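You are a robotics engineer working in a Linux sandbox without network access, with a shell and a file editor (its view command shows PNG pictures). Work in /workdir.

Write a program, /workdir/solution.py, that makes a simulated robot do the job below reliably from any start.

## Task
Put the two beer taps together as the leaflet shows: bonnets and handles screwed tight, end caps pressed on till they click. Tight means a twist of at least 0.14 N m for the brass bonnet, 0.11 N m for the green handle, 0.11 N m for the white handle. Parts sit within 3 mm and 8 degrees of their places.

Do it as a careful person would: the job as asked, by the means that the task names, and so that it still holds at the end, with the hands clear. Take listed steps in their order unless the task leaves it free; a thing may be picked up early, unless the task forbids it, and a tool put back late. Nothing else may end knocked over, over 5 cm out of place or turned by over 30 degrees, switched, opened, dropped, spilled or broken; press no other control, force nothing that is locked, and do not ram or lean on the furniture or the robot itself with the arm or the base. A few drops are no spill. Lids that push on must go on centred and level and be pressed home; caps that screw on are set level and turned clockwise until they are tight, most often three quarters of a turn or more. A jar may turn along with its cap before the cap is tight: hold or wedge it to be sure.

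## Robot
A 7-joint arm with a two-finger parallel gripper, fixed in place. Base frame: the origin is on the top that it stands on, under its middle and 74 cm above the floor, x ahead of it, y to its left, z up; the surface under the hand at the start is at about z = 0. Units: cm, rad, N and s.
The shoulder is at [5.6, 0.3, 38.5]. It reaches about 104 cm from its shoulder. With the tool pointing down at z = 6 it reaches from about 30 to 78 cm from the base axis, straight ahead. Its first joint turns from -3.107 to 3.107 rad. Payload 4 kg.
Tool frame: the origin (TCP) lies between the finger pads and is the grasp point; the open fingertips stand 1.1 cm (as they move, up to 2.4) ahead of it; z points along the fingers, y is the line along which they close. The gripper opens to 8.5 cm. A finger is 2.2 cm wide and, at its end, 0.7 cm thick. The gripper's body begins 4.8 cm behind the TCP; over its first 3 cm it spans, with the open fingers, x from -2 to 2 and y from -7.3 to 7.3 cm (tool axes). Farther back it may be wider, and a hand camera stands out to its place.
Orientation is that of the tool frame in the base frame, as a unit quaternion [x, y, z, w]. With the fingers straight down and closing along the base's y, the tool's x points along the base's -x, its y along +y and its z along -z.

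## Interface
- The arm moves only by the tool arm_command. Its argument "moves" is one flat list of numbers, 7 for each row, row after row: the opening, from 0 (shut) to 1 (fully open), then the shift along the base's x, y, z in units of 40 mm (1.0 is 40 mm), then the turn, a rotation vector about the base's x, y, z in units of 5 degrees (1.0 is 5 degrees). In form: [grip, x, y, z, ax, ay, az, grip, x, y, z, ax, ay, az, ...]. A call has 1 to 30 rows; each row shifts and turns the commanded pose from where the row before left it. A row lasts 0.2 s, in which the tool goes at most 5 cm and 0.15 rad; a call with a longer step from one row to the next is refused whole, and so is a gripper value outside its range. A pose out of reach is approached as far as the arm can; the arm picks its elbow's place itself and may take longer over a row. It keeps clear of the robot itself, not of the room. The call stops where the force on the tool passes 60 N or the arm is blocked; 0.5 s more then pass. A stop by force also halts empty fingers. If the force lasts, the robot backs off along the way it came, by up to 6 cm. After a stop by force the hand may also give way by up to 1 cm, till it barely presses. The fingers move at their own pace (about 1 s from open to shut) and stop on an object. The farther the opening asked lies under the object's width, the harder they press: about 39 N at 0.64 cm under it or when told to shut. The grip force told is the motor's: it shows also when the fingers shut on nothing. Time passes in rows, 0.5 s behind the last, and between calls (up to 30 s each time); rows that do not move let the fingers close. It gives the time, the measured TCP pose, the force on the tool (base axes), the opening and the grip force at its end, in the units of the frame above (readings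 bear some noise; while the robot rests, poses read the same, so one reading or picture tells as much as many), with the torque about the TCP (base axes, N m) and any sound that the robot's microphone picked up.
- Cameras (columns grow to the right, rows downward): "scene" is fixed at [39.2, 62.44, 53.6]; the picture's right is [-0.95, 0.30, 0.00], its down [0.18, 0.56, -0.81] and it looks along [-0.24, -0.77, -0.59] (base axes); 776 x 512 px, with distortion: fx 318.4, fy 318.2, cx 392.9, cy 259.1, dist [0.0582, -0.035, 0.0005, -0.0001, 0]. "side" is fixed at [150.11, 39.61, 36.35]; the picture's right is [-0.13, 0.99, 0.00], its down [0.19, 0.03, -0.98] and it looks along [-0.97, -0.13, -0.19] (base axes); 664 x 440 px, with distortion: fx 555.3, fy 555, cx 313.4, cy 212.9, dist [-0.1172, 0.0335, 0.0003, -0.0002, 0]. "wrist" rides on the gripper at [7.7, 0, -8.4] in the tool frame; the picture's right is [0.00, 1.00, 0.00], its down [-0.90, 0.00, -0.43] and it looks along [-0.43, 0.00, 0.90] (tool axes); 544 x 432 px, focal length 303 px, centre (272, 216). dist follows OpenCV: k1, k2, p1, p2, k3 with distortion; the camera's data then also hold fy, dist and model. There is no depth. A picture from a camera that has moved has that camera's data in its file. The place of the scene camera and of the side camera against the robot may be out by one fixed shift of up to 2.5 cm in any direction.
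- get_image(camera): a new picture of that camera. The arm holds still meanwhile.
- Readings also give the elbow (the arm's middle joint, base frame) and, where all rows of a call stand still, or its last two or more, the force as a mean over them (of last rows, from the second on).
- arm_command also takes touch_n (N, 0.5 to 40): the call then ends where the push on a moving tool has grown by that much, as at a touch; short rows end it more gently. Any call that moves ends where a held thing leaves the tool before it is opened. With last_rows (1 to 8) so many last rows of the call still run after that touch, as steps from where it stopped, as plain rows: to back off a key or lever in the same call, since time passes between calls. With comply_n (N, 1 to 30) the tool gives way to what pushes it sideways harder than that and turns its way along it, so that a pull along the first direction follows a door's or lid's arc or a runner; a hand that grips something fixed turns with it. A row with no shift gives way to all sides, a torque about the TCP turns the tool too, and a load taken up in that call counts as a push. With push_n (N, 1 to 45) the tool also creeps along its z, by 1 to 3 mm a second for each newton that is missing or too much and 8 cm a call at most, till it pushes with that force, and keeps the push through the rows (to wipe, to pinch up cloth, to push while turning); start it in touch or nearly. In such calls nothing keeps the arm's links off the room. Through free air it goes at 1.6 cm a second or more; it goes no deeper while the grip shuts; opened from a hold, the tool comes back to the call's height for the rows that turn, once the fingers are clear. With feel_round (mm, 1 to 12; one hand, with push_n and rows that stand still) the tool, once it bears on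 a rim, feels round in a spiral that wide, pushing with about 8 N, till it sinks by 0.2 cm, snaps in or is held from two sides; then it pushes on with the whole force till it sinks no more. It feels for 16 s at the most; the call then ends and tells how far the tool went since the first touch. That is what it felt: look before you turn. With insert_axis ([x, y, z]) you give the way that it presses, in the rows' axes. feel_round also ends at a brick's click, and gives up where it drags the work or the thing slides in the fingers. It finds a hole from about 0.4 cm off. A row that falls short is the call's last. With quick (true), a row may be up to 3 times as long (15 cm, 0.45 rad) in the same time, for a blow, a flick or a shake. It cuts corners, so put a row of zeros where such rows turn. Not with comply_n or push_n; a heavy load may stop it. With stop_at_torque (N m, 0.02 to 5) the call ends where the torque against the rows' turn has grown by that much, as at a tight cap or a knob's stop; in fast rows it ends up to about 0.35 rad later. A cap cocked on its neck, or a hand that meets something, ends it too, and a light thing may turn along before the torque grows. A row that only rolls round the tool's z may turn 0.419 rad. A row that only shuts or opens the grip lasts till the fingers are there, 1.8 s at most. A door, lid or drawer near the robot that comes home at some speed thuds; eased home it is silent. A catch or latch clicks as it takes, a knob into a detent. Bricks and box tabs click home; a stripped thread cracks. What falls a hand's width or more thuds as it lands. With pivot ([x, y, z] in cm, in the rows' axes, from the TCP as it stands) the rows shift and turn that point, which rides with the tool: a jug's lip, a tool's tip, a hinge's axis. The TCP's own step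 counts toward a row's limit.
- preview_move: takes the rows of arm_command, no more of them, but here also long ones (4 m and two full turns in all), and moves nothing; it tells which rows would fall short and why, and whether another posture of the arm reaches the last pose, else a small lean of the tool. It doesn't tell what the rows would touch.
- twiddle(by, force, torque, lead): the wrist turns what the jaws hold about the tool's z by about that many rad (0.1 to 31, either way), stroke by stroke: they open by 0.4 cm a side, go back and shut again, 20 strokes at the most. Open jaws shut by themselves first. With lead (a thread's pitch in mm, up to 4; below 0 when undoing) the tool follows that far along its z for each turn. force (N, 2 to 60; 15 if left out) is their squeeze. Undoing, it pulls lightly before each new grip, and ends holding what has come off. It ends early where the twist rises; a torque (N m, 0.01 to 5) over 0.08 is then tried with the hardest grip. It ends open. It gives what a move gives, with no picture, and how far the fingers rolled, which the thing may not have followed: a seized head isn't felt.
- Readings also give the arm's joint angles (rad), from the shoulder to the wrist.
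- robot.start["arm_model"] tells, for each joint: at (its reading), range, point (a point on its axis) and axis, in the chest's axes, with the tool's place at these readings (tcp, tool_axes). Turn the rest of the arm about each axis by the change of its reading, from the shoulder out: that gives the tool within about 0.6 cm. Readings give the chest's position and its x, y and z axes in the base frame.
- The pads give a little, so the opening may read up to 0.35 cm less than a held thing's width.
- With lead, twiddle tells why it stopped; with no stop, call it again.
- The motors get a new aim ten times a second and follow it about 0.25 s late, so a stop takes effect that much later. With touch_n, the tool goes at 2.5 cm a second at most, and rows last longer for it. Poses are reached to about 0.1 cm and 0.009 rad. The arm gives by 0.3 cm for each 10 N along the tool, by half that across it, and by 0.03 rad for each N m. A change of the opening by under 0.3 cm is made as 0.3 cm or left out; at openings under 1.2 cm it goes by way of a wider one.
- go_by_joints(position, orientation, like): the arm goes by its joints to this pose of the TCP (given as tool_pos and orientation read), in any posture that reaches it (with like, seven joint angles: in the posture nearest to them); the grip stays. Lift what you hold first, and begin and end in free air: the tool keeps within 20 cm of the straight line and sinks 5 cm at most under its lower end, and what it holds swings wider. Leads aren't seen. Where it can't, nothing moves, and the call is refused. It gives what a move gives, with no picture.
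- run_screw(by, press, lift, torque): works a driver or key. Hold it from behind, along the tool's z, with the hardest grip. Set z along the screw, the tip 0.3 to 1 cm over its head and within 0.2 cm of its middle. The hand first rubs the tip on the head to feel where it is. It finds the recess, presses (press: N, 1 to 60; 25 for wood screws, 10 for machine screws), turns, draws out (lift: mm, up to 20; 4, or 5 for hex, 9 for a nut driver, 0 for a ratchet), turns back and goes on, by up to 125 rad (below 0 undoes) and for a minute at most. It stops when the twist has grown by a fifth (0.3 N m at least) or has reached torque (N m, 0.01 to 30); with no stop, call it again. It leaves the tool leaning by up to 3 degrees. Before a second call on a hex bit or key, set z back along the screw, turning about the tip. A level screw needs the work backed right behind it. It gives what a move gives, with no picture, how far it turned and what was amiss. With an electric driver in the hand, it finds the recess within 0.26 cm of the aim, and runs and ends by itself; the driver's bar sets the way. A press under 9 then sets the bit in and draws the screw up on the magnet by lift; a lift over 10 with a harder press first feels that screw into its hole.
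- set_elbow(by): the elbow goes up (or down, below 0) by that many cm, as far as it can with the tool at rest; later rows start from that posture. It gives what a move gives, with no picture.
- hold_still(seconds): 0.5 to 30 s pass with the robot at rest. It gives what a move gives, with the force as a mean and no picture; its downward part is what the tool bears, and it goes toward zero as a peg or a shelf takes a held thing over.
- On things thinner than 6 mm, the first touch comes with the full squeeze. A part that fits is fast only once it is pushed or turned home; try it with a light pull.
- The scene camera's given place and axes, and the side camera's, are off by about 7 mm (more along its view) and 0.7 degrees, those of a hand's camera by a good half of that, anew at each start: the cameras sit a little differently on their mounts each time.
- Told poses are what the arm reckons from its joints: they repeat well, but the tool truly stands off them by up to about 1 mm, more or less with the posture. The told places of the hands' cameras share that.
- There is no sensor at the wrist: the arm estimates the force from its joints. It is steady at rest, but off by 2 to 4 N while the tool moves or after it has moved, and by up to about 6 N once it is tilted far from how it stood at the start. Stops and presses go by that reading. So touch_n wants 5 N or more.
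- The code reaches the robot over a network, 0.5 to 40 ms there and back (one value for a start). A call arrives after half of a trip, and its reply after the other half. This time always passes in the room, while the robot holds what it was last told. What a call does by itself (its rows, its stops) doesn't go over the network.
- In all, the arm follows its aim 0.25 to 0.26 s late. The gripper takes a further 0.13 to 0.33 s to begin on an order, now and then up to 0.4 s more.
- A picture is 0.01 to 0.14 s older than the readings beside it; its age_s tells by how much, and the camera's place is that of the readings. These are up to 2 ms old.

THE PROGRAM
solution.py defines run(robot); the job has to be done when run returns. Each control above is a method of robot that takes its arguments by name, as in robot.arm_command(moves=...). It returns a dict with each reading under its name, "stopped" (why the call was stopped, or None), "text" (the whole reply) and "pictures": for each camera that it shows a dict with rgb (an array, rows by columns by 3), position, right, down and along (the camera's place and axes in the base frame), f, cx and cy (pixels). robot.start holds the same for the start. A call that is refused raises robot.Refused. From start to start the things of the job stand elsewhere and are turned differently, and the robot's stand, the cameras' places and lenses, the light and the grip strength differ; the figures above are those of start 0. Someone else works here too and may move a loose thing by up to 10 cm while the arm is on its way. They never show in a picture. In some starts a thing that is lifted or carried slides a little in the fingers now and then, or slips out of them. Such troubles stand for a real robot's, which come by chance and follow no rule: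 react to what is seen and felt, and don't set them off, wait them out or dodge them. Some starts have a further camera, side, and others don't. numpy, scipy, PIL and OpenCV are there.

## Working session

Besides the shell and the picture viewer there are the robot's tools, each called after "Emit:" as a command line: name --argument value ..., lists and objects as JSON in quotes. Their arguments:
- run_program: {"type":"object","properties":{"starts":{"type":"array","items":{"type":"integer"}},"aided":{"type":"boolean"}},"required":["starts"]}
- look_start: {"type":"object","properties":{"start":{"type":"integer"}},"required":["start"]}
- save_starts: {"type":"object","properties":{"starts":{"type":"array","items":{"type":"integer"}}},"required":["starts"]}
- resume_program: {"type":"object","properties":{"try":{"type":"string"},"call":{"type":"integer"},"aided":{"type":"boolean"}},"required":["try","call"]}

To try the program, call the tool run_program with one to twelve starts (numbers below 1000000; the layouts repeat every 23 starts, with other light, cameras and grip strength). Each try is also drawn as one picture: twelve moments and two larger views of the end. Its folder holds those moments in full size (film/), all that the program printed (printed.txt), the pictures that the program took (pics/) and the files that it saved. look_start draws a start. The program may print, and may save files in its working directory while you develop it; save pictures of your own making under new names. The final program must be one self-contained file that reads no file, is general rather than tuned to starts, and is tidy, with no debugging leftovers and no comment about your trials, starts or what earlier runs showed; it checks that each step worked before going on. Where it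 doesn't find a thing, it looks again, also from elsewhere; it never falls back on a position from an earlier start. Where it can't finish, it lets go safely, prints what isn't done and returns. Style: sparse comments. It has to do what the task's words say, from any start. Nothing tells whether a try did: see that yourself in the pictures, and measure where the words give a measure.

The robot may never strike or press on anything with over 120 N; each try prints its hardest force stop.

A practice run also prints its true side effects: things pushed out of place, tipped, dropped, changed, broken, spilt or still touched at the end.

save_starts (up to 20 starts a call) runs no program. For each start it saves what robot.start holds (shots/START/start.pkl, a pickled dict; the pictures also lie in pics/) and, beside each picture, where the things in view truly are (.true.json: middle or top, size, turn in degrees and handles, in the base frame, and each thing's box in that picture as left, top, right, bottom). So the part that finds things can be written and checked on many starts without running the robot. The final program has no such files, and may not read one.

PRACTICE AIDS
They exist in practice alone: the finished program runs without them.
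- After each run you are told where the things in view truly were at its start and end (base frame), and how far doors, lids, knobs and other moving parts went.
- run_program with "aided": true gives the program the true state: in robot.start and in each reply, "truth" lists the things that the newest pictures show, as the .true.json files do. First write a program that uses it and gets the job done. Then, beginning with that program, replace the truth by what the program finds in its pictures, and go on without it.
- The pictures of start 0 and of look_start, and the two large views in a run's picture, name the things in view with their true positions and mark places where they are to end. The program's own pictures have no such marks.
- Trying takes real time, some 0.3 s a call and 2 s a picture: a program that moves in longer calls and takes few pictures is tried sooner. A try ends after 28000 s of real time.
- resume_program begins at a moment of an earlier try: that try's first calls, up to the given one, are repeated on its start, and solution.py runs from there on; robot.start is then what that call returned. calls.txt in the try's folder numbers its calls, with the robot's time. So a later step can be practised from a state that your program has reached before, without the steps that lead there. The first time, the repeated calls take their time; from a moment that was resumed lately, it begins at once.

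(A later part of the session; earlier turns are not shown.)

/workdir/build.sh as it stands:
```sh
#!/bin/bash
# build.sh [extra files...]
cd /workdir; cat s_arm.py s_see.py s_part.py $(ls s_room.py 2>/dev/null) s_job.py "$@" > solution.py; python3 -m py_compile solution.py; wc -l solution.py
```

```bash
cd /workdir && ./build.sh d_log.py && wc -l solution.py && cat s_arm.py s_see.py
```

```text
1345 solution.py
1345 solution.py
"""Assemble the two beer taps as the leaflet shows. Lengths in cm, angles in degrees."""
from collections import namedtuple
from itertools import product

import cv2
import numpy as np
from scipy.optimize import least_squares
from scipy.spatial.transform import Rotation

UP = np.array([0., 0., 1.])
SHOULDER = np.array([6., 0., 38.5])
WRIST_BACK = 31.0
REACH = (26.0, 71.8)
FULL_OPENING = 8.5
LEANS = (-55, 35)
CAMERA = np.array([7.7, 0, -8.4])
UPRIGHT_JOINTS = [-0.35, 0.4, 0., 1.5, 0., 1.3, 0.]


class Trouble(Exception):
    """A step did not work."""


class Slipped(Trouble):
    """The held thing is gone from the fingers."""


def norm(v):
    return np.linalg.norm(v, axis=-1)


def wrap(angle, period=360):
    return (angle + period / 2) % period - period / 2


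def spin(yaw):
    c, s = np.cos(np.radians(yaw)), np.sin(np.radians(yaw))
    return np.array([[c, -s, 0], [s, c, 0], [0, 0, 1]])


def at_height(p, z):
    return np.array([p[0], p[1], z], float)


def heading(v):
    return np.degrees(np.arctan2(v[1], v[0]))


def azimuth(p):
    return heading(p - SHOULDER)


def unwound(yaw, p):
    """The same yaw, counted so that the wrist is turned least at p."""
    return azimuth(p) + 180 + wrap(yaw - azimuth(p) - 180)


def tool_axes(yaw, lean=0.):
    """Fingers down; a positive lean tips them away from the camera's side."""
    c, s = np.cos(np.radians(lean)), np.sin(np.radians(lean))
    return spin(yaw) @ np.array([[-c, 0, s], [0, 1, 0], [-s, 0, -c]])


def tip_lead(gap):
    """How far the fingertips stand ahead of the TCP at this opening."""
    return np.sqrt(32.66 - (gap / 2 - 0.6) ** 2) - 3.315


def into_reach(p, axes):
    """The nearest point at the same height that the wrist can reach."""
    wrist = p - WRIST_BACK * axes[:, 2] - SHOULDER
    flat = at_height(wrist, 0)
    low, high = np.sqrt(np.maximum(np.square(REACH) - wrist[2] ** 2, 0))
    return p + flat * (np.clip(norm(flat), low, high) / norm(flat) - 1)


class Arm:
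    """Turns absolute poses (position, yaw, lean) into the robot's relative rows."""

    def __init__(self, robot):
        self.robot = robot
        self.heard, self.held_width = "", None
        self.read(robot.start)
        self.sync()
        self.opening = min(self.gap, FULL_OPENING)

    def read(self, reply):
        self.reply = reply
        self.pos = np.array(reply["tool_pos"], float)
        self.axes = Rotation.from_quat(reply["orientation"]).as_matrix()
        self.gap = reply["finger_gap"]
        self.force = np.array(reply["contact_force"], float)
        self.stopped = reply["stopped"]
        self.heard += str(reply.get("heard") or "")
        if self.held_width and ("left the tool" in (self.stopped or "") or self.gap < 0.6 * self.held_width):
            self.held_width = None
            self.sync()
            raise Slipped("it slipped out of the fingers")

    def sync(self):
        self.aim, self.aim_axes = self.pos.copy(), self.axes.copy()
        yaw = np.degrees(np.arctan2(-self.axes[0, 1], self.axes[1, 1]))
        wound = np.degrees(self.reply["joint angles"][6]) + 180 + azimuth(self.pos)
        self.yaw = wound + wrap(yaw - wound)
        ahead = spin(-self.yaw) @ self.axes[:, 2]
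        self.lean = np.degrees(np.arctan2(ahead[0], -ahead[2]))

    def go(self, *poses, step=4., turn=7., **options):
        """Move through poses (position[, yaw[, lean]]); true if the whole way was made."""
        way = []
        last = np.array([*self.aim, self.yaw, self.lean])
        for position, *angles in poses:
            goal = np.array([*position, *angles, *last[3 + len(angles):]], float)
            n = int(max(norm((goal - last)[:3]) / step, norm((goal - last)[3:]) / turn) + 0.999) or 1
            way += list(np.linspace(last, goal, n + 1)[1:])
            last = goal
        rows = []
        p0, axes0 = self.aim, self.aim_axes
        for pose in way:
            axes = tool_axes(*pose[3:])
            p = into_reach(pose[:3], axes)
            twist = Rotation.from_matrix(axes @ axes0.T).as_rotvec(degrees=True)
            n = int(max(norm(p - p0) / 4.9, norm(twist) / 8.4)) + 1
            row = [self.opening / FULL_OPENING, *((p - p0) / 4 / n), *(twist / 5 / n)]
            rows += [(row, None)] * (n - 1) + [(row, (p, axes, *pose[3:]))]
            p0, axes0 = p, axes
        for i in range(0, len(rows), 30):
            start = self.aim
            self.read(self.robot.arm_command(moves=[float(x) for row, _ in rows[i:i + 30] for x in row], **options))
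            if self.stopped or "out of reach" in self.reply["text"]:
                self.sync()
                if "lies on the row" in self.reply["text"] and norm(p0 - start) > 0:
                    line = (p0 - start) / norm(p0 - start)
                    self.aim = start + line * ((self.pos - start) @ line)
                    self.aim_axes, self.yaw, self.lean = axes0, *last[3:]
                return False
        self.aim, self.aim_axes, self.yaw, self.lean = p0, axes0, *last[3:]
        if "push_n" in options:
            self.sync()
        return True

    def move(self, *poses, roughly=False, **options):
        """Like go, through free air; roughly lets it fall short where the joints end."""
        if not self.go(*poses, **options) and (self.stopped or not roughly):
            raise Trouble(f"the arm was stopped on its way ({self.stopped or 'out of reach'})")

    def shift(self, by, **options):
        return self.go((self.aim + by,), **options)

    def grip(self, opening):
        self.opening, self.held_width = opening, None
        self.read(self.robot.arm_command(moves=[opening / FULL_OPENING, 0, 0, 0, 0, 0, 0]))
        if self.stopped:
            self.sync()

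    def clamp(self, width):
        self.grip(max(0., width - 0.7))
        if not max(0.13, width - 0.52) < self.gap < width + 0.7:
            raise Slipped("the fingers missed it")
        self.held_width = width

    def press(self, newtons, **options):
        """Push straight down with this force."""
        still = [self.opening / FULL_OPENING, 0, 0, 0, 0, 0, 0]
        self.read(self.robot.arm_command(moves=still * 6, push_n=newtons, insert_axis=[0, 0, -1], **options))
        self.sync()

    def descend_onto(self, p, heights=(0.9, 0.3, 0.)):
        """Come down to p in stages, taking out the sideways following error; false if something is in the way."""
        for height in heights:
            if not self.go((p + UP * height,), step=1., touch_n=10):
                break
            self.aim = at_height(self.pos, self.aim[2])
        return self.pos[2] < p[2] + 0.35


class Pose:
    """A place on the table: origin and turn about the vertical."""

    def __init__(self, x, y, yaw):
        self.origin, self.yaw = np.array([x, y, 0.]), yaw

    def __call__(self, *local):
        return self.origin + np.squeeze(np.array(local, float)) @ spin(self.yaw).T

    def local(self, p):
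        return (p - self.origin) @ spin(self.yaw)

    def moved(self, x, y, yaw=0.):
        return Pose(*self(x, y, 0)[:2], self.yaw + yaw)


class View:
    """A hand-camera picture. `mount` is the camera's error: its shift, its turn about the fingertips, and zoom."""

    def __init__(self, picture, mount, tool, tool_axes, gap):
        self.rgb = cv2.GaussianBlur(picture["rgb"].astype(np.float32), (0, 0), 0.7)
        self.log = np.log(self.rgb + 12)
        self.told_focal, self.centre = picture["f"], np.array([picture["cx"], picture["cy"]]) - 0.5
        self.told_eye = np.array(picture["position"], float)
        u, _, vt = np.linalg.svd(np.stack([picture[k] for k in ("right", "down", "along")], 1))
        self.told_axes = u @ vt
        self.tool, self.tool_axes, self.gap = tool, tool_axes, gap
        self.set_mount(mount)
        self.mask_fingers()
        level = cv2.GaussianBlur(self.rgb, (0, 0), 6) + 12
        gx, gy = (cv2.Sobel(self.rgb, cv2.CV_32F, i, 1 - i, scale=1 / 8) / level for i in (1, 0))
        xx, yy, xy = (gx * gx).mean(-1), (gy * gy).mean(-1), (gx * gy).mean(-1)
        strength = np.log1p(np.sqrt(xx + yy) / 0.03) / (xx + yy + 1e-4)
        self.edges = np.dstack([(xx - yy) * strength, 2 * xy * strength])

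    def set_mount(self, mount):
        pivot = (self.tool - self.told_eye) @ self.told_axes
        self.axes = self.told_axes @ Rotation.from_rotvec(mount[3:6], degrees=True).as_matrix()
        self.focal = self.told_focal * (1 + mount[6])
        self.eye = self.tool + self.tool_axes @ mount[:3] - self.axes @ (pivot * [1, 1, 1 + mount[6]])

    def mask_fingers(self):
        mask = np.ones(self.rgb.shape[:2], np.float32)
        outline = np.array([[1.2, 0, 0], [1.2, 1, 0], [1.4, 2.2, -3.2], [1, 7.5, -5.6],
                            [-3, 7.5, -7], [-3, 0, -7], [-1.2, 0, 0]]) + [0, self.gap / 2, tip_lead(self.gap)]
        for side in (-1, 1):
            uv = self.project(self.tool + outline * [1, side, 1] @ self.tool_axes.T)
            cv2.fillPoly(mask, [uv.round().astype(np.int32)], 0)
        self.clear = cv2.erode(mask, np.ones((9, 9)), borderValue=0)

    def project(self, points):
        d = (points - self.eye) @ self.axes
        return d[..., :2] / np.maximum(d[..., 2:], 0.1) * self.focal + self.centre

    def on_plane(self, z):
        """The point at this height that each pixel shows."""
        uv = np.dstack(np.indices(self.clear.shape)[::-1])
        rays = np.dstack([(uv - self.centre) / self.focal, np.ones(self.clear.shape)]) @ self.axes.T
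        return self.eye + rays * (z - self.eye[2]) / rays[..., 2:]

    def edge_match(self, points, tangents):
        """How well the picture's edges follow these 3D curve points."""
        uv = self.project(points)
        du, dv = np.moveaxis(self.project(points + 0.05 * tangents) - uv, -1, 0)
        edges = self.sample(self.edges, uv)
        return (edges[..., 0] * (dv * dv - du * du) - edges[..., 1] * 2 * du * dv) / (du * du + dv * dv + 1e-9)

    @staticmethod
    def sample(image, uv):
        flat = uv.reshape(-1, 2).astype(np.float32)
        rows = np.resize(flat, (len(flat) // 1000 + 1, 1000, 2))
        values = cv2.remap(image, rows, None, cv2.INTER_LINEAR)
        return values.reshape(-1, *image.shape[2:])[:len(flat)].reshape(*uv.shape[:-1], *image.shape[2:])


def tint(log_rgb):
    """Brightness, warmth and greenness of log colours."""
    return log_rgb @ np.float32([[0.2, 1, -0.7], [0.2, 0, 1.4], [0.2, -1, -0.7]])


def paint(rgb):
    return tint(np.log(np.float32(rgb) + 12))


WOOD, SLATE, GREY, WHITE = (190, 145, 90), (70, 68, 64), (135, 137, 135), (225, 225, 215)
BLACK, BRASS, GREEN, ORANGE, BLUE = (42, 42, 40), (170, 135, 40), (55, 130, 65), (235, 150, 75), (65, 105, 190)

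# A flat base: size, height, colour, and the marks (x, y, z, width, depth, colour) that tell its turn.
Plate = namedtuple("Plate", "name size top colour marks")
TOWER = Plate("tap tower", (22., 22.), 1.2, SLATE,
              [(-5, 2.4, 1.2, 4.4, 1.8, GREEN), (5, 2.4, 1.2, 4.4, 1.8, WHITE), (0, 7.5, 16, 15, 3, GREY)])
PARTS_BOARD = Plate("parts board", (20., 25.), 1., GREY,
                    [(7.5, -4.5, 2, 2, 2, BLUE), (2.5, -4.5, 2, 2, 2, ORANGE), (-5, 2, 3, 2.4, 2.4, BRASS),
                     (5, 2, 3, 2.4, 2.4, BRASS), (5, 9, 7, 2, 2, GREEN)])
TRAY_BOARD = Plate("drip tray board", (21., 25.), 1., GREY, [(0, 5.95, 2.6, 16, 7, BLACK)])
PLATES = (TOWER, PARTS_BOARD, TRAY_BOARD)


def tints_at(views, points):
    """Each view's tint at the points, and a weight that favours the view from straight above."""
    tints, weights = [], []
    for view in views:
        uv = view.project(points)
        tints.append(tint(view.sample(view.log, uv)))
        weights.append(view.sample(view.clear, uv) * (view.eye[2] / norm(points - view.eye)) ** 12)
    return np.array(tints), np.array(weights)


def blend(views, points):
    tints, weights = tints_at(views, points)
    return ((tints * weights[..., None]).sum(0) / (weights.sum(0)[..., None] + 1e-9)).astype(np.float32)


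def find_plate(views, plate, cell=0.5):
    """Match a drawing of the plate against a top-down mosaic of the table; returns (pose, likeness)."""
    span = np.arange(-56, 56, cell)
    x, y = np.meshgrid(span, span)
    middle = np.array([50., 10., 0.])
    mosaic = blend(views, middle + np.stack([x, y, np.ones_like(x)], -1))
    mosaic[~mosaic.any(-1)] = paint(GREY)
    mosaic[..., 1] = np.minimum(mosaic[..., 1], np.median(mosaic[..., 1]) + 0.6)
    half = np.array(plate.size) / 2
    x, y = np.meshgrid(*(np.arange(-h - 1.5 + cell / 2, h + 1.5, cell) for h in half))
    drawing = np.tile(paint(WOOD), (*x.shape, 1))
    for cx, cy, z, width, depth, colour in [(0, 0, 0, *plate.size, plate.colour)] + plate.marks:
        if z < 10:
            drawing[(abs(x - cx) < width / 2) & (abs(y - cy) < depth / 2)] = paint(colour)
    best = (-1, None)
    for yaw in range(0, 360, 3):
        turn = cv2.getRotationMatrix2D((len(span) / 2,) * 2, yaw, 1)
        turned = cv2.warpAffine(mosaic, turn, (len(span),) * 2, borderMode=cv2.BORDER_REPLICATE)
        _, likeness, _, corner = cv2.minMaxLoc(cv2.matchTemplate(turned, drawing, cv2.TM_CCOEFF_NORMED))
        if likeness > best[0]:
            offset = span[0] + (np.array(corner) + (np.array(x.shape[::-1]) - 1) / 2) * cell
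            best = (likeness, Pose(*middle[:2], yaw).moved(*offset))

    def marks_agree(pose):
        total = 0
        ground = blend(views, pose(np.random.default_rng(0).uniform(-1, 1, (200, 3)) * [*half, 0] + UP))
        for cx, cy, z, width, depth, colour in plate.marks:
            patch = np.array([[cx + width * i, cy + depth * j, z] for i in (-.3, 0, .3) for j in (-.25, .25)])
            wanted = paint(colour) - paint(plate.colour)
            tints, weights = tints_at(views, pose(patch))
            seen = np.clip((tints - np.median(ground, 0)) @ wanted / (wanted @ wanted), 0, 1) * (weights > 0)
            total += seen.mean(1).max()
        return total

    turns = (0, 90, 180, 270) if half[0] == half[1] else (0, 180)
    return max((best[1].moved(0, 0, t) for t in turns), key=marks_agree), best[0]


def plate_outline(plate, pose, eye):
    """Points, tangents and outward normals of the plate's outline against the table, seen from eye."""
    normals = np.repeat([[1., 0, 0], [0, 1, 0], [-1, 0, 0], [0, -1, 0]], 24, 0)
    along = np.cross(UP, normals)
    local = (normals / 2 + along * np.tile(np.linspace(-.46, .46, 24), 4)[:, None]) * [*plate.size, 0]
    local[:, 2] = np.where(((pose.local(eye) - local) * normals).sum(1) < 0, plate.top, 0)
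    return local, along, normals


def find_rim(view, plate, pose, reach):
    """Where the outline really lies in the picture: local points, their pixels and outward pixel normals."""
    local, along, outward = plate_outline(plate, pose, view.eye)
    uv = view.project(pose(local))
    tangent = view.project(pose(local + 0.1 * along)) - uv
    tangent /= norm(tangent)[:, None] + 1e-9
    normal = tangent[:, ::-1] * [1, -1]
    normal *= np.sign(((view.project(pose(local + 0.1 * outward)) - uv) * normal).sum(1))[:, None]
    steps = np.arange(-reach - 4, reach + 4.1, 0.5)
    line = uv[:, None] + steps[:, None] * normal[:, None]
    rgb = sum(view.sample(view.rgb, line + k * tangent[:, None]) for k in (-2, 0, 2)) / 3
    red = rgb[..., 0] - rgb[..., 2]
    slope = red[:, 2:] - red[:, :-2]
    peak = slope[:, 7:-7].argmax(1) + 7
    row = np.arange(len(uv))
    a, b, c = (slope[row, peak + k] for k in (-1, 0, 1))
    offset = steps[peak + 1] + 0.25 * (a - c) / np.minimum(a - 2 * b + c, -1e-6)
    warmth = np.log((rgb[..., 0] + 12) / (rgb[..., 2] + 12))
    good = (b >= a) & (b >= c) & (b > 4) & (warmth[row, peak + 8] - warmth[row, peak - 6] > 0.22)
    good &= (view.sample(view.clear, line).min(1) > 0.5) & (norm(pose(local) - view.eye) < 75)
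    return local[good], (uv + normal * offset[:, None])[good], normal[good]


def fit_plates(views, poses, mount, free_mount, reaches=(10, 6, 3, 2)):
    """Fit the plates' poses (and the camera's turn and zoom) to their outlines; also counts the points that fit."""
    names = list(poses)
    plates = {plate.name: plate for plate in PLATES}
    x = np.array([0., *mount[3:], *(v for n in names for v in (*poses[n].origin[:2], poses[n].yaw))])
    start = x.copy()
    spread = np.array([1.] + ([1., 1, 1, 0.01] if free_mount else [1e-6] * 4) + [3., 3, 6] * len(names))

    def unpack(x):
        for view in views:
            view.set_mount(np.append(mount[:3], x[1:5]))
        return {name: Pose(*x[5 + 3 * i:8 + 3 * i]) for i, name in enumerate(names)}

    def misses(x):
        now = unpack(x)
        return [((uv - view.project(now[name](local).reshape(-1, 3))) * normal).sum(1) - x[0]
                for view, name, local, uv, normal in rims]

    for reach in reaches:
        now = unpack(x)
        rims = [(view, name, *find_rim(view, plates[name], now[name], reach)) for view in views for name in names]
        x = least_squares(lambda x: np.concatenate([*misses(x), (x - start) / spread]), x, x_scale=spread,
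                          loss="cauchy", f_scale=max(0.4, reach / 5)).x
    support = dict.fromkeys(names, 0)
    for rim, miss in zip(rims, misses(x)):
        support[rim[1]] += int((abs(miss) < 1).sum())
    return unpack(x), np.append(mount[:3], x[1:5]), support
```

```bash
cd /workdir && cat s_part.py s_room.py
```

```text
# A turned part: (radius, height) profile and the radii of the holes in its lower and upper face.
Shape = namedtuple("Shape", "profile holes")
RING_SHAPE = Shape([(0.84, 0), (0.875, 0.1), (0.875, 0.7), (0.84, 0.8)], (0.46, 0.46))
COLLAR_SHAPE = Shape([(0.89, 0), (0.93, 0.16), (0.93, 1.24), (0.89, 1.4)], (0.45, 0.45))
BONNET_SHAPE = Shape([(1.42, 0), (1.49, 2), (1.31, 2.8)], (0.95, 0.46))
HANDLE_SHAPE = Shape([(0.97, 0), (1.1, 3), (1.36, 4.5), (1.44, 7.2), (1.37, 7.5), (0.25, 7.5), (0.25, 8.2)], (0.4, 0))
CAP_SHAPE = Shape([(1.49, 0), (1.49, 1.24), (1, 1.6), (0.05, 1.85)], (0.3, 0))


def shape_outline(shape, foot, axis, eye, spacing=0.15):
    """Points and tangents of the edges that the part shows to the eye."""
    profile = np.array(shape.profile, float)
    height = (eye - foot) @ axis
    towards = eye - foot - height * axis + 1e-6
    distance = norm(towards)
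    frame = np.array([towards / distance, np.cross(axis, towards / distance), axis])
    faces = np.diff(profile, axis=0)[:, ::-1] * [1, -1]
    faces = np.vstack([[0, -1], faces / norm(faces)[:, None], [0, 1]])
    points, tangents = [], []

    def circle(radius, z, keep):
        angle = np.linspace(0, 2 * np.pi, int(2 * np.pi * radius / spacing) + 1, endpoint=False)
        c, s = np.cos(angle), np.sin(angle)
        shown = keep(lambda n: n[0] * (distance * c - radius) + n[1] * (height - z) > 0)
        points.append(np.stack([radius * c, radius * s, z + 0 * c], 1)[shown])
        tangents.append(np.stack([-s, c, 0 * c], 1)[shown])

    for (radius, z), below, above in zip(profile, faces, faces[1:]):
        sharp = below @ above < 0.75
        circle(radius, z, lambda seen: (seen(below) | seen(above)) & (sharp | (seen(below) != seen(above))))
    for radius, z, face in zip(shape.holes, profile[[0, -1], 1], faces[[0, -1]]):
        if radius:
            circle(radius, z, lambda seen: seen(face))
    for start, end, face in zip(profile, profile[1:], faces[1:]):
        c = (start[0] * face[0] - face[1] * (height - start[1])) / (distance * face[0] + 1e-9)
        for s in np.sqrt(max(0, 1 - c * c)) * np.array([-1, 1]) if abs(c) < 1 else ():
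            a, b = (np.array([r * c, r * s, z]) for r, z in (start, end))
            n = int(norm(b - a) * abs(s) * distance / norm(eye - foot) / spacing) + 1
            points.append(a + (b - a) * (np.arange(n)[:, None] + 0.5) / n)
            tangents.append(np.tile((b - a) / norm(b - a), (n, 1)))
    points, tangents = np.vstack(points), np.vstack(tangents)
    sight = np.array([distance, 0, height]) - points
    probe = points[:, None] + (sight / norm(sight)[:, None])[:, None] * np.linspace(0.3, 7, 16)[:, None]
    inside = norm(probe[..., :2]) < np.interp(probe[..., 2], profile[:, 1], profile[:, 0], 0, 0) - 0.06
    shown = ~inside.any(1)
    return foot + points[shown] @ frame, tangents[shown] @ frame


def grid_search(score, spans, steps, halvings=4):
    """The offsets that score best: a grid over +-spans, then a climb; a span of zero stays put."""
    def best_of(centre, counts, steps):
        axes = [np.arange(-n, n + 1) * step for n, step in zip(counts, steps)]
        trials = centre + np.stack(np.meshgrid(*axes), -1).reshape(-1, len(axes))
        scores = np.concatenate([score(trials[i:i + 1000]) for i in range(0, len(trials), 1000)])
        return trials[scores.argmax()], scores.max()

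    spans, steps = np.array(spans, float), np.array(steps, float)
    best, top = best_of(0, (spans / steps + 0.01).astype(int), steps)
    for _ in range(halvings):
        steps /= 2
        for _ in range(4):
            last = top
            best, top = best_of(best, (spans > 0).astype(int), steps)
            if top < last + 1e-4:
                break
    return best, top


def fit_shape(views, shape, foot, axis, directions, spans, step=0.1, masked=True, doubt=0., rate=np.mean):
    """Slide the part's outline along the directions until it fits; returns its foot and the fit's strength."""
    outlines = [shape_outline(shape, foot, axis, view.eye) for view in views]

    def score(trials):
        total = 0
        for view, (points, tangents) in zip(views, outlines):
            moved = points + (trials @ directions)[:, None]
            match = view.edge_match(moved, tangents)
            total += rate(match * view.sample(view.clear, view.project(moved)) if masked else match, 1)
        return total / len(views) - doubt * norm(trials)

    offsets, strength = grid_search(score, spans, [step] * len(spans))
    return foot + offsets @ directions, strength


def rest_height(shape, axis):
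    """How high the part's foot lies over what the part rests on."""
    return max(radius * norm(axis[:2]) - z * axis[2] for radius, z in shape.profile)


def find_shape(views, shape, near):
    """Fit a part that lies any way up on or over the ground at near; returns its foot, its axis and the strength."""
    radius, height = np.max(shape.profile, 0)
    reach = 0.8 + 0.25 * height

    def explained(match, axis):
        return (np.tanh(1.5 * match) - 0.4).sum(axis) / (60 * radius + 6 * height)

    def fit(axis, middle, spans, step):
        foot, strength = fit_shape(views, shape, middle - axis * height / 2, axis, np.eye(3), spans, step, rate=explained)
        afloat = max(0, abs(foot[2] - rest_height(shape, axis) - near[2]) - 0.2)
        return foot, axis, strength * (1.15 if abs(axis[2]) > 0.9999 else 1) - 0.15 * afloat

    axes = [-tool_axes(yaw, tilt)[:, 2] for tilt, step in ((0, 360), (35, 45), (90, 15), (145, 45), (180, 360))
            for yaw in range(0, 360, step)]
    fits = [fit(axis, near + UP * (rest_height(shape, axis) + axis[2] * height / 2), [reach, reach, 1.2], reach / 10 + 0.05)
            for axis in axes]
    results = []
    for best in sorted(fits, key=lambda fit: -fit[2])[:5]:
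        for angle in (16, 8, 8, 4, 2):
            foot, axis, _ = best
            turns = Rotation.from_rotvec(angle * np.vstack([np.eye(3), -np.eye(3)]), degrees=True)
            best = max([best] + [fit(turned, foot + axis * height / 2, [0.2] * 3, 0.1) for turned in turns.apply(axis)],
                       key=lambda fit: fit[2])
        results.append(best)
    return max(results, key=lambda fit: fit[2])


def tint_of(views, shape, foot, axis):
    """The part's typical tint, taken a little inside its outline."""
    middle = foot + axis * shape.profile[-1][1] / 2
    inside = [view.project(0.8 * shape_outline(shape, foot, axis, view.eye)[0] + 0.2 * middle) for view in views]
    return np.median(np.vstack([tint(view.sample(view.log, uv)) for view, uv in zip(views, inside)]), 0)


def rectangle(x, y, z, width, depth, spacing, corner=0.):
    """Points and tangents along the sides of a level rectangle."""
    rows = []
    for along, length, across in ((np.array([1., 0, 0]), width, depth), (np.array([0., 1, 0]), depth, width)):
        n = int(length / spacing) + 1
        for t in (np.arange(n) + 0.5) / n - 0.5:
            for side in (-0.5, 0.5):
                rows.append([*([x, y, z] + along * t * (length - 2 * corner) + np.cross(UP, along) * side * across),
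                             *along])
    return rows


PAN_WIRE = np.array(rectangle(0, 0, 2.15, 17.8, 8.5, 0.4, 0.5) + rectangle(0, 0, 2.15, 17.25, 7.95, 0.4, 0.4)
                    + rectangle(-8.2, 0, 1.7, 0.8, 7.2, 0.4) + rectangle(8.2, 0, 1.7, 0.8, 7.2, 0.4))
GRID_DETAIL = np.array([row for i in range(-6, 7) for row in rectangle(1.2 * i, 0, 0.4, 0.4, 4.8, 1)]
                       + rectangle(0, -3.35, 1.8, 2.2, 0.7, 0.25) + rectangle(0, 3.35, 1.8, 2.2, 0.7, 0.25))
GRID_WIRE = np.vstack([rectangle(0, 0, 0.4, 16.9, 7.6, 0.25), GRID_DETAIL])


def fit_wire(views, wire, foot, axes, spans, steps):
    """Shift and turn the wire model (own axes: x, y, z, then turns about them) until it fits the pictures."""
    def placed(trials):
        return foot + trials[:, :3] @ axes.T, axes @ Rotation.from_rotvec(trials[:, 3:], degrees=True).as_matrix()

    def score(trials):
        feet, turns = placed(trials)
        points = feet[:, None] + wire[:, :3] @ turns.transpose(0, 2, 1)
        tangents = wire[:, 3:] @ turns.transpose(0, 2, 1)
        total = count = 0
        for view in views:
            seen = view.sample(view.clear, view.project(points))
            total += (np.tanh(0.6 * view.edge_match(points, tangents)) * seen).sum(1)
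            count += seen.sum(1)
        return total / np.maximum(count, 0.85 * len(wire) * len(views))

    best, strength = grid_search(score, spans, steps)
    feet, turns = placed(best[None])
    return feet[0], turns[0], strength


def find_wire(views, wire, foot, yaw, tiles):
    """Search squares of 8 cm round foot for the wire model, level at first and then tilted."""
    stages = (([4, 4, 1, 0, 0, 9 + 30 * (len(tiles) > 1)], [.4, .4, 1, 1, 1, 3]),
              ([0, 2, 1.5, 16, 0, 0], [1, .2, .25, 2, 1, 1]), ([1.5, 0, .5, 0, 10, 4], [.25, 1, .25, 1, 2, 2]),
              ([.1, .4, .4, 4, 1, 1], [.2, .2, .2, 2, 2, 2]))
    fits = [fit_wire(views, wire[::3], foot, spin(yaw), [1.2, 1, .5, 0, 6, 2], [.2, .2, .5, 1, 6, 2])]
    for x, y in product(tiles, tiles):
        fit = foot + spin(yaw) @ [8 * x, 8 * y, 0], spin(yaw)
        for spans, steps in stages:
            fit = fit_wire(views, wire[::3], *fit[:2], spans, steps)
        fits.append(fit)
    best = max(fits, key=lambda fit: fit[2] - max(0, -fit[0][2]))
    best = fit_wire(views, wire, *best[:2], [2.6, 1, 1.2, 1, 1, 1], [.2, .2, .2, 2, 2, 2])
    return fit_wire(views, wire, *best[:2], [.2, .4, .6, 4, 2, 1], [.2, .2, .2, 2, 2, 2])


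def fit_fingers(views):
    """The camera's shift on its mount, from where the edges of the open fingers show."""
    edges = np.array([[[1.09, 4.38, 0.84], [1.09, 4.86, 0.84]], [[0.7, 4.28, 1.13], [-0.7, 4.28, 1.13]],
                      [[-1.09, 4.28, 0.7], [-1.09, 4.28, -1.5]], [[1.09, 4.44, 0.5], [1.09, 4.44, -2.3]],
                      [[1.09, 4.96, 0.6], [1.09, 4.96, -2.3]], [[1.09, 4.54, -2.6], [1.09, 4.86, -2.6]]])
    starts, ends = np.vstack([edges, edges * [1, -1, 1]]).transpose(1, 0, 2)
    points = np.linspace(starts, ends, 6).reshape(-1, 3)
    tangents = np.tile((ends - starts) / norm(ends - starts)[:, None], (6, 1))

    def score(shifts):
        return sum(view.edge_match(view.tool + (points - shifts[:, None]) @ view.tool_axes.T,
                                   tangents @ view.tool_axes.T).mean(1) for view in views)

    return grid_search(score, [1.4, 1, 1.8], [0.08, 0.08, 0.1])[0]


STEM_PLACES = ((-5, -0.5), (5, -0.5))
STEM_WIDTH, STEM_STEP, STEM_TIP, PIN_TIP = 0.8, 21.1, 22.4, 29.4
TRAY_PLACE = (0, -5.75)

# slot: its place on the board; seat: its foot's height when home; play: its way from there to the front stops;
# behind: how far back it is landed; grip: where the fingertips go on it.
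Tray = namedtuple("Tray", "name wire detail slot seat play behind grip width turn lean")
PAN = Tray("drip pan", PAN_WIRE, PAN_WIRE, (0, -6.45, 1), 1.2, 0.18, 0.05, (0, -4.13, 0.8), 0.27, 180, 0)
GRID = Tray("drip grid", GRID_WIRE, GRID_DETAIL, (0, 6, 2.2), 2.9, 0.3, 0.35, (0, -3.32, 0.85), 2.2, 90, 15)

# waist: how far over its foot it is gripped; seat and top: its foot and upper face when home;
# slack: the tilt from which it rights itself when set down.
Kind = namedtuple("Kind", "shape width waist seat top torque slack")
SEAL = Kind(RING_SHAPE, 1.78, 0.4, 17.7, 18.5, 0, 40)
RING = Kind(RING_SHAPE, 1.78, 0.4, 18.5, 19.3, 0, 40)
BONNET = Kind(BONNET_SHAPE, 3., 1.6, 17., 19.8, 0.25, 20)
COLLAR = Kind(COLLAR_SHAPE, 1.89, 0.7, 19.8, 21.2, 0, 25)
HANDLE = Kind(HANDLE_SHAPE, 2.86, 5.6, 21.2, 28.7, 0.19, 5)
CAP = Kind(CAP_SHAPE, 3., 0.62, 28.7, 30.55, 0, 25)

Part = namedtuple("Part", "name kind colour tap slot")
PARTS = [Part("first seal", SEAL, BLACK, 0, (-7.5, -10)), Part("second seal", SEAL, BLACK, 1, (-2.5, -10)),
         Part("first friction ring", RING, WHITE, 0, (2.5, -10)), Part("second friction ring", RING, WHITE, 1, (7.5, -10)),
         Part("first bonnet", BONNET, BRASS, 0, (-5, 2)), Part("second bonnet", BONNET, BRASS, 1, (5, 2)),
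         Part("first collar", COLLAR, GREY, 0, (-7.5, -4.5)), Part("second collar", COLLAR, GREY, 1, (-2.5, -4.5)),
         Part("green handle", HANDLE, GREEN, 0, (5, 9)), Part("white handle", HANDLE, WHITE, 1, (-5, 9)),
         Part("orange cap", CAP, ORANGE, 0, (2.5, -4.5)), Part("blue cap", CAP, BLUE, 1, (7.5, -4.5))]


def has_colour(views, part, foot, axis):
    """Tell the part from those of the same shape."""
    seen = tint_of(views, part.kind.shape, foot, axis)
    colours = [other.colour for other in PARTS if other.kind.shape == part.kind.shape]
    return min(colours, key=lambda colour: norm(seen - paint(colour))) == part.colour


def block(*sides):
    return np.stack(np.meshgrid(*sides, indexing="ij"), -1).reshape(-1, len(sides))


def hand_points(gap):
    """Points on the fingers, the gripper's body, the camera and the wrist, in the tool frame."""
    pad, tip = gap / 2, tip_lead(gap)
    half = np.vstack([block((-1.1, -0.4, 0.4, 1.1), (pad, pad + 0.7), tip - np.arange(0, 4, 0.8)),
                      block((-1.8, 1.8), (pad + 1, pad + 2.6), (tip - 4, -3.4)),
                      block((-2, 2), (0, 2.5, pad + 3.1), (-4.8, -7)),
                      block((-5.5, -2.5, 3, 6.5, 10), (0, 2.2, 4.5), (-7.2, -11)),
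                      block((-4, 0, 4), (0, 4), (-15, -19, -23, -28))])
    return np.vstack([half, half * [1, -1, 1]])


class Room:
    """What the hand has to keep clear of: flat tops, round rods, the leaflet and whatever is behind the table."""

    def __init__(self, tower, board, tray_board, skyline, waiting):
        self.tower, self.board = tower, board
        self.tops = [(pose, plate.size, plate.top) for pose, plate in zip((tower, board, tray_board), PLATES)]
        self.tops.append((tower.moved(*TRAY_PLACE), (17.8, 8.5), 3.35))
        rods = [(tower(0, 7.5, 0), tower(0, 7.5, 15), 3.2), (tower(-7, 7.5, 15.5), tower(7, 7.5, 15.5), 3.3),
                (at_height(SHOULDER, 0), SHOULDER, 8)]
        for (x, y), side in zip(STEM_PLACES, (-1, 1)):
            rods += [(tower(x, 7, 15.5), tower(x, y, 15.5), 2.4), (tower(x, -2, 14), tower(x, -3.4, 11.5), 1.6),
                     (tower(x, y, 17), tower(x, y, skyline - 1), 2),
                     (tower(-0.7, TRAY_PLACE[1] + 3.35 * side, 4.2), tower(0.7, TRAY_PLACE[1] + 3.35 * side, 4.2), 0.6),
                     (tray_board(5.5 * side, 2, 1.7), tray_board(5.5 * side, 10, 1.7), 0.7)]
        for part in PARTS:
            radius, height = np.max(part.kind.shape.profile, 0) if part in waiting else (0.2, 1)
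            rods.append((board(*part.slot, 1.2), board(*part.slot, max(1.3, 1 + height - 0.7 * radius)), radius + 0.1))
        self.starts, self.ends, self.radii = (np.array(column) for column in zip(*rods))

    def ground(self, points):
        return np.max([top * (abs(pose.local(points)[..., :2]) < np.array(size) / 2).all(-1)
                       for pose, size, top in self.tops], 0)

    def clearance(self, points):
        lines, offsets = self.ends - self.starts, points[:, None] - self.starts
        along = np.clip((offsets * lines).sum(-1) / norm(lines) ** 2, 0, 1)
        x, y, z = self.board.local(points).T
        leaflet = np.max([19.5 + 0.55 * z - y, z - 29, -14 - x], 0)
        return min((norm(offsets - along[..., None] * lines) - self.radii).min(), leaflet.min(),
                   (points[:, 2] - self.ground(points)).min() + 0.5, 32 - self.tower.local(points)[:, 1].max())

    def clearance_along(self, places, yaw, lean, gap):
        """The least room that the hand has on straight lines through the places."""
        way = np.vstack([np.linspace(a, b, int(norm(b - a) / 1.5) + 2) for a, b in zip(places, places[1:])])
        return self.clearance((way[:, None] + hand_points(gap) @ tool_axes(yaw, lean).T).reshape(-1, 3))

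    def way_in(self, p, yaw, lean, gap):
        """From where the hand can come down and then in along its fingers to p, and how much room it has."""
        axes = tool_axes(yaw, lean)
        wrist = p - WRIST_BACK * axes[:, 2]
        unfolded = norm((wrist - SHOULDER)[:2]) > 25
        if abs(yaw - azimuth(wrist) - 180) < 150 and unfolded and (into_reach(p, axes) == p).all():
            for back in (4, 9, 15):
                entry = p + UP * 0.9 - back * axes[:, 2]
                room = self.clearance_along([p, p + UP * 0.9, entry, at_height(entry, 32)], yaw, lean, gap)
                if room > 0.1 and (into_reach(entry, axes) == entry).all():
                    return entry, room
        return None, 0

    def viewpoints(self, target):
        """Up to three poses, each with its entry, from which the camera sees the target from different sides."""
        found, sights = [], []
        for distance, lean, turn in product((9, 15, 22), (10, -25, -50), (0, 120, -120, 60, -60, 90, -90, 30, -30)):
            yaw = azimuth(target) + 180 + turn
            axes = tool_axes(yaw, lean)
            p = target - distance * axes[:, 2]
            eye = p + axes @ CAMERA
            sight = (eye - target) / norm(eye - target)
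            if len(found) < 3 and all(norm(sight - other) > 0.45 for other in sights):
                entry, _ = self.way_in(p, yaw, lean, FULL_OPENING)
                if entry is not None and self.clearance(np.linspace(target + 2 * sight, eye, 20)) > 0:
                    found.append((entry, p, yaw, lean))
                    sights.append(sight)
        return found

    def grasp_place(self, kind, foot, axis, yaw, lean):
        """The tool's place for gripping the part, as deep as the ground allows; None if that is too shallow."""
        axes, waist = tool_axes(yaw, lean), foot + axis * kind.waist
        floor = foot[2] - rest_height(kind.shape, axis)
        slant, lying = np.sin(np.radians(lean)), norm(axis[:2])
        aside, depth = (0.9 - 0.55 * lying) * slant * (waist[2] - floor < 1.1), 0.8 - 0.6 * lying * abs(slant)
        tips = waist + axes @ [-aside, 0, depth]
        corners = tips + block((-1.1, 1.1), np.array([-1, 1]) * (kind.width / 2 + 1.2), (0,)) @ axes.T
        ground = np.maximum(self.ground(corners), floor - 0.15)
        lift = max(0, (ground - corners[:, 2]).max() + 0.08)
        if lift * -axes[2, 2] < depth - 0.1 * lying + 0.45 * abs(axis @ axes[:, 1]):
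            return tips + UP * lift - axes[:, 2] * tip_lead(kind.width)
        return None


def new_things(before, after, room, middle, size, cell=0.25):
    """Places where something of this size has turned up between two sets of pictures, the plainest first."""
    marks, kernel = [], np.ones((3, 3))
    for old, new in zip(before, after):
        uv = old.project(new.on_plane(1))
        was = old.sample(old.log, uv)
        was += np.median(new.log - was, axis=(0, 1))
        change = norm(np.maximum(0, np.maximum(new.log - cv2.dilate(was, kernel), cv2.erode(was, kernel) - new.log)))
        backdrop = np.log(cv2.medianBlur(new.rgb.astype(np.uint8), 51) + np.float32(12))
        stands_out = np.clip(norm(new.log - backdrop) - norm(was - backdrop), 0, change)
        marks.append(cv2.GaussianBlur(np.minimum(stands_out, 0.6) * new.clear * old.sample(old.clear, uv), (0, 0), 3))
    span = np.arange(-40, 40, cell)
    points = block(span, span, (0,)) + at_height(middle, 0)
    points[:, 2] = room.ground(points)
    votes = np.array([[view.sample(mark, view.project(points + UP * z)) for view, mark in zip(after, marks)]
                      for z in (0.7, 1.7, 2.7)])
    score = (np.sqrt(np.sort(votes, 1)[:, -4:-1]).mean(1) ** 2).max(0)
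    score = cv2.GaussianBlur(score.reshape(len(span), -1), (0, 0), 0.3 * size / cell).ravel()
    places = []
    while len(places) < 4:
        places.append(points[score.argmax()])
        score[norm((points - places[-1])[:, :2]) < 1.5 + 0.6 * size] = 0
    return places
```

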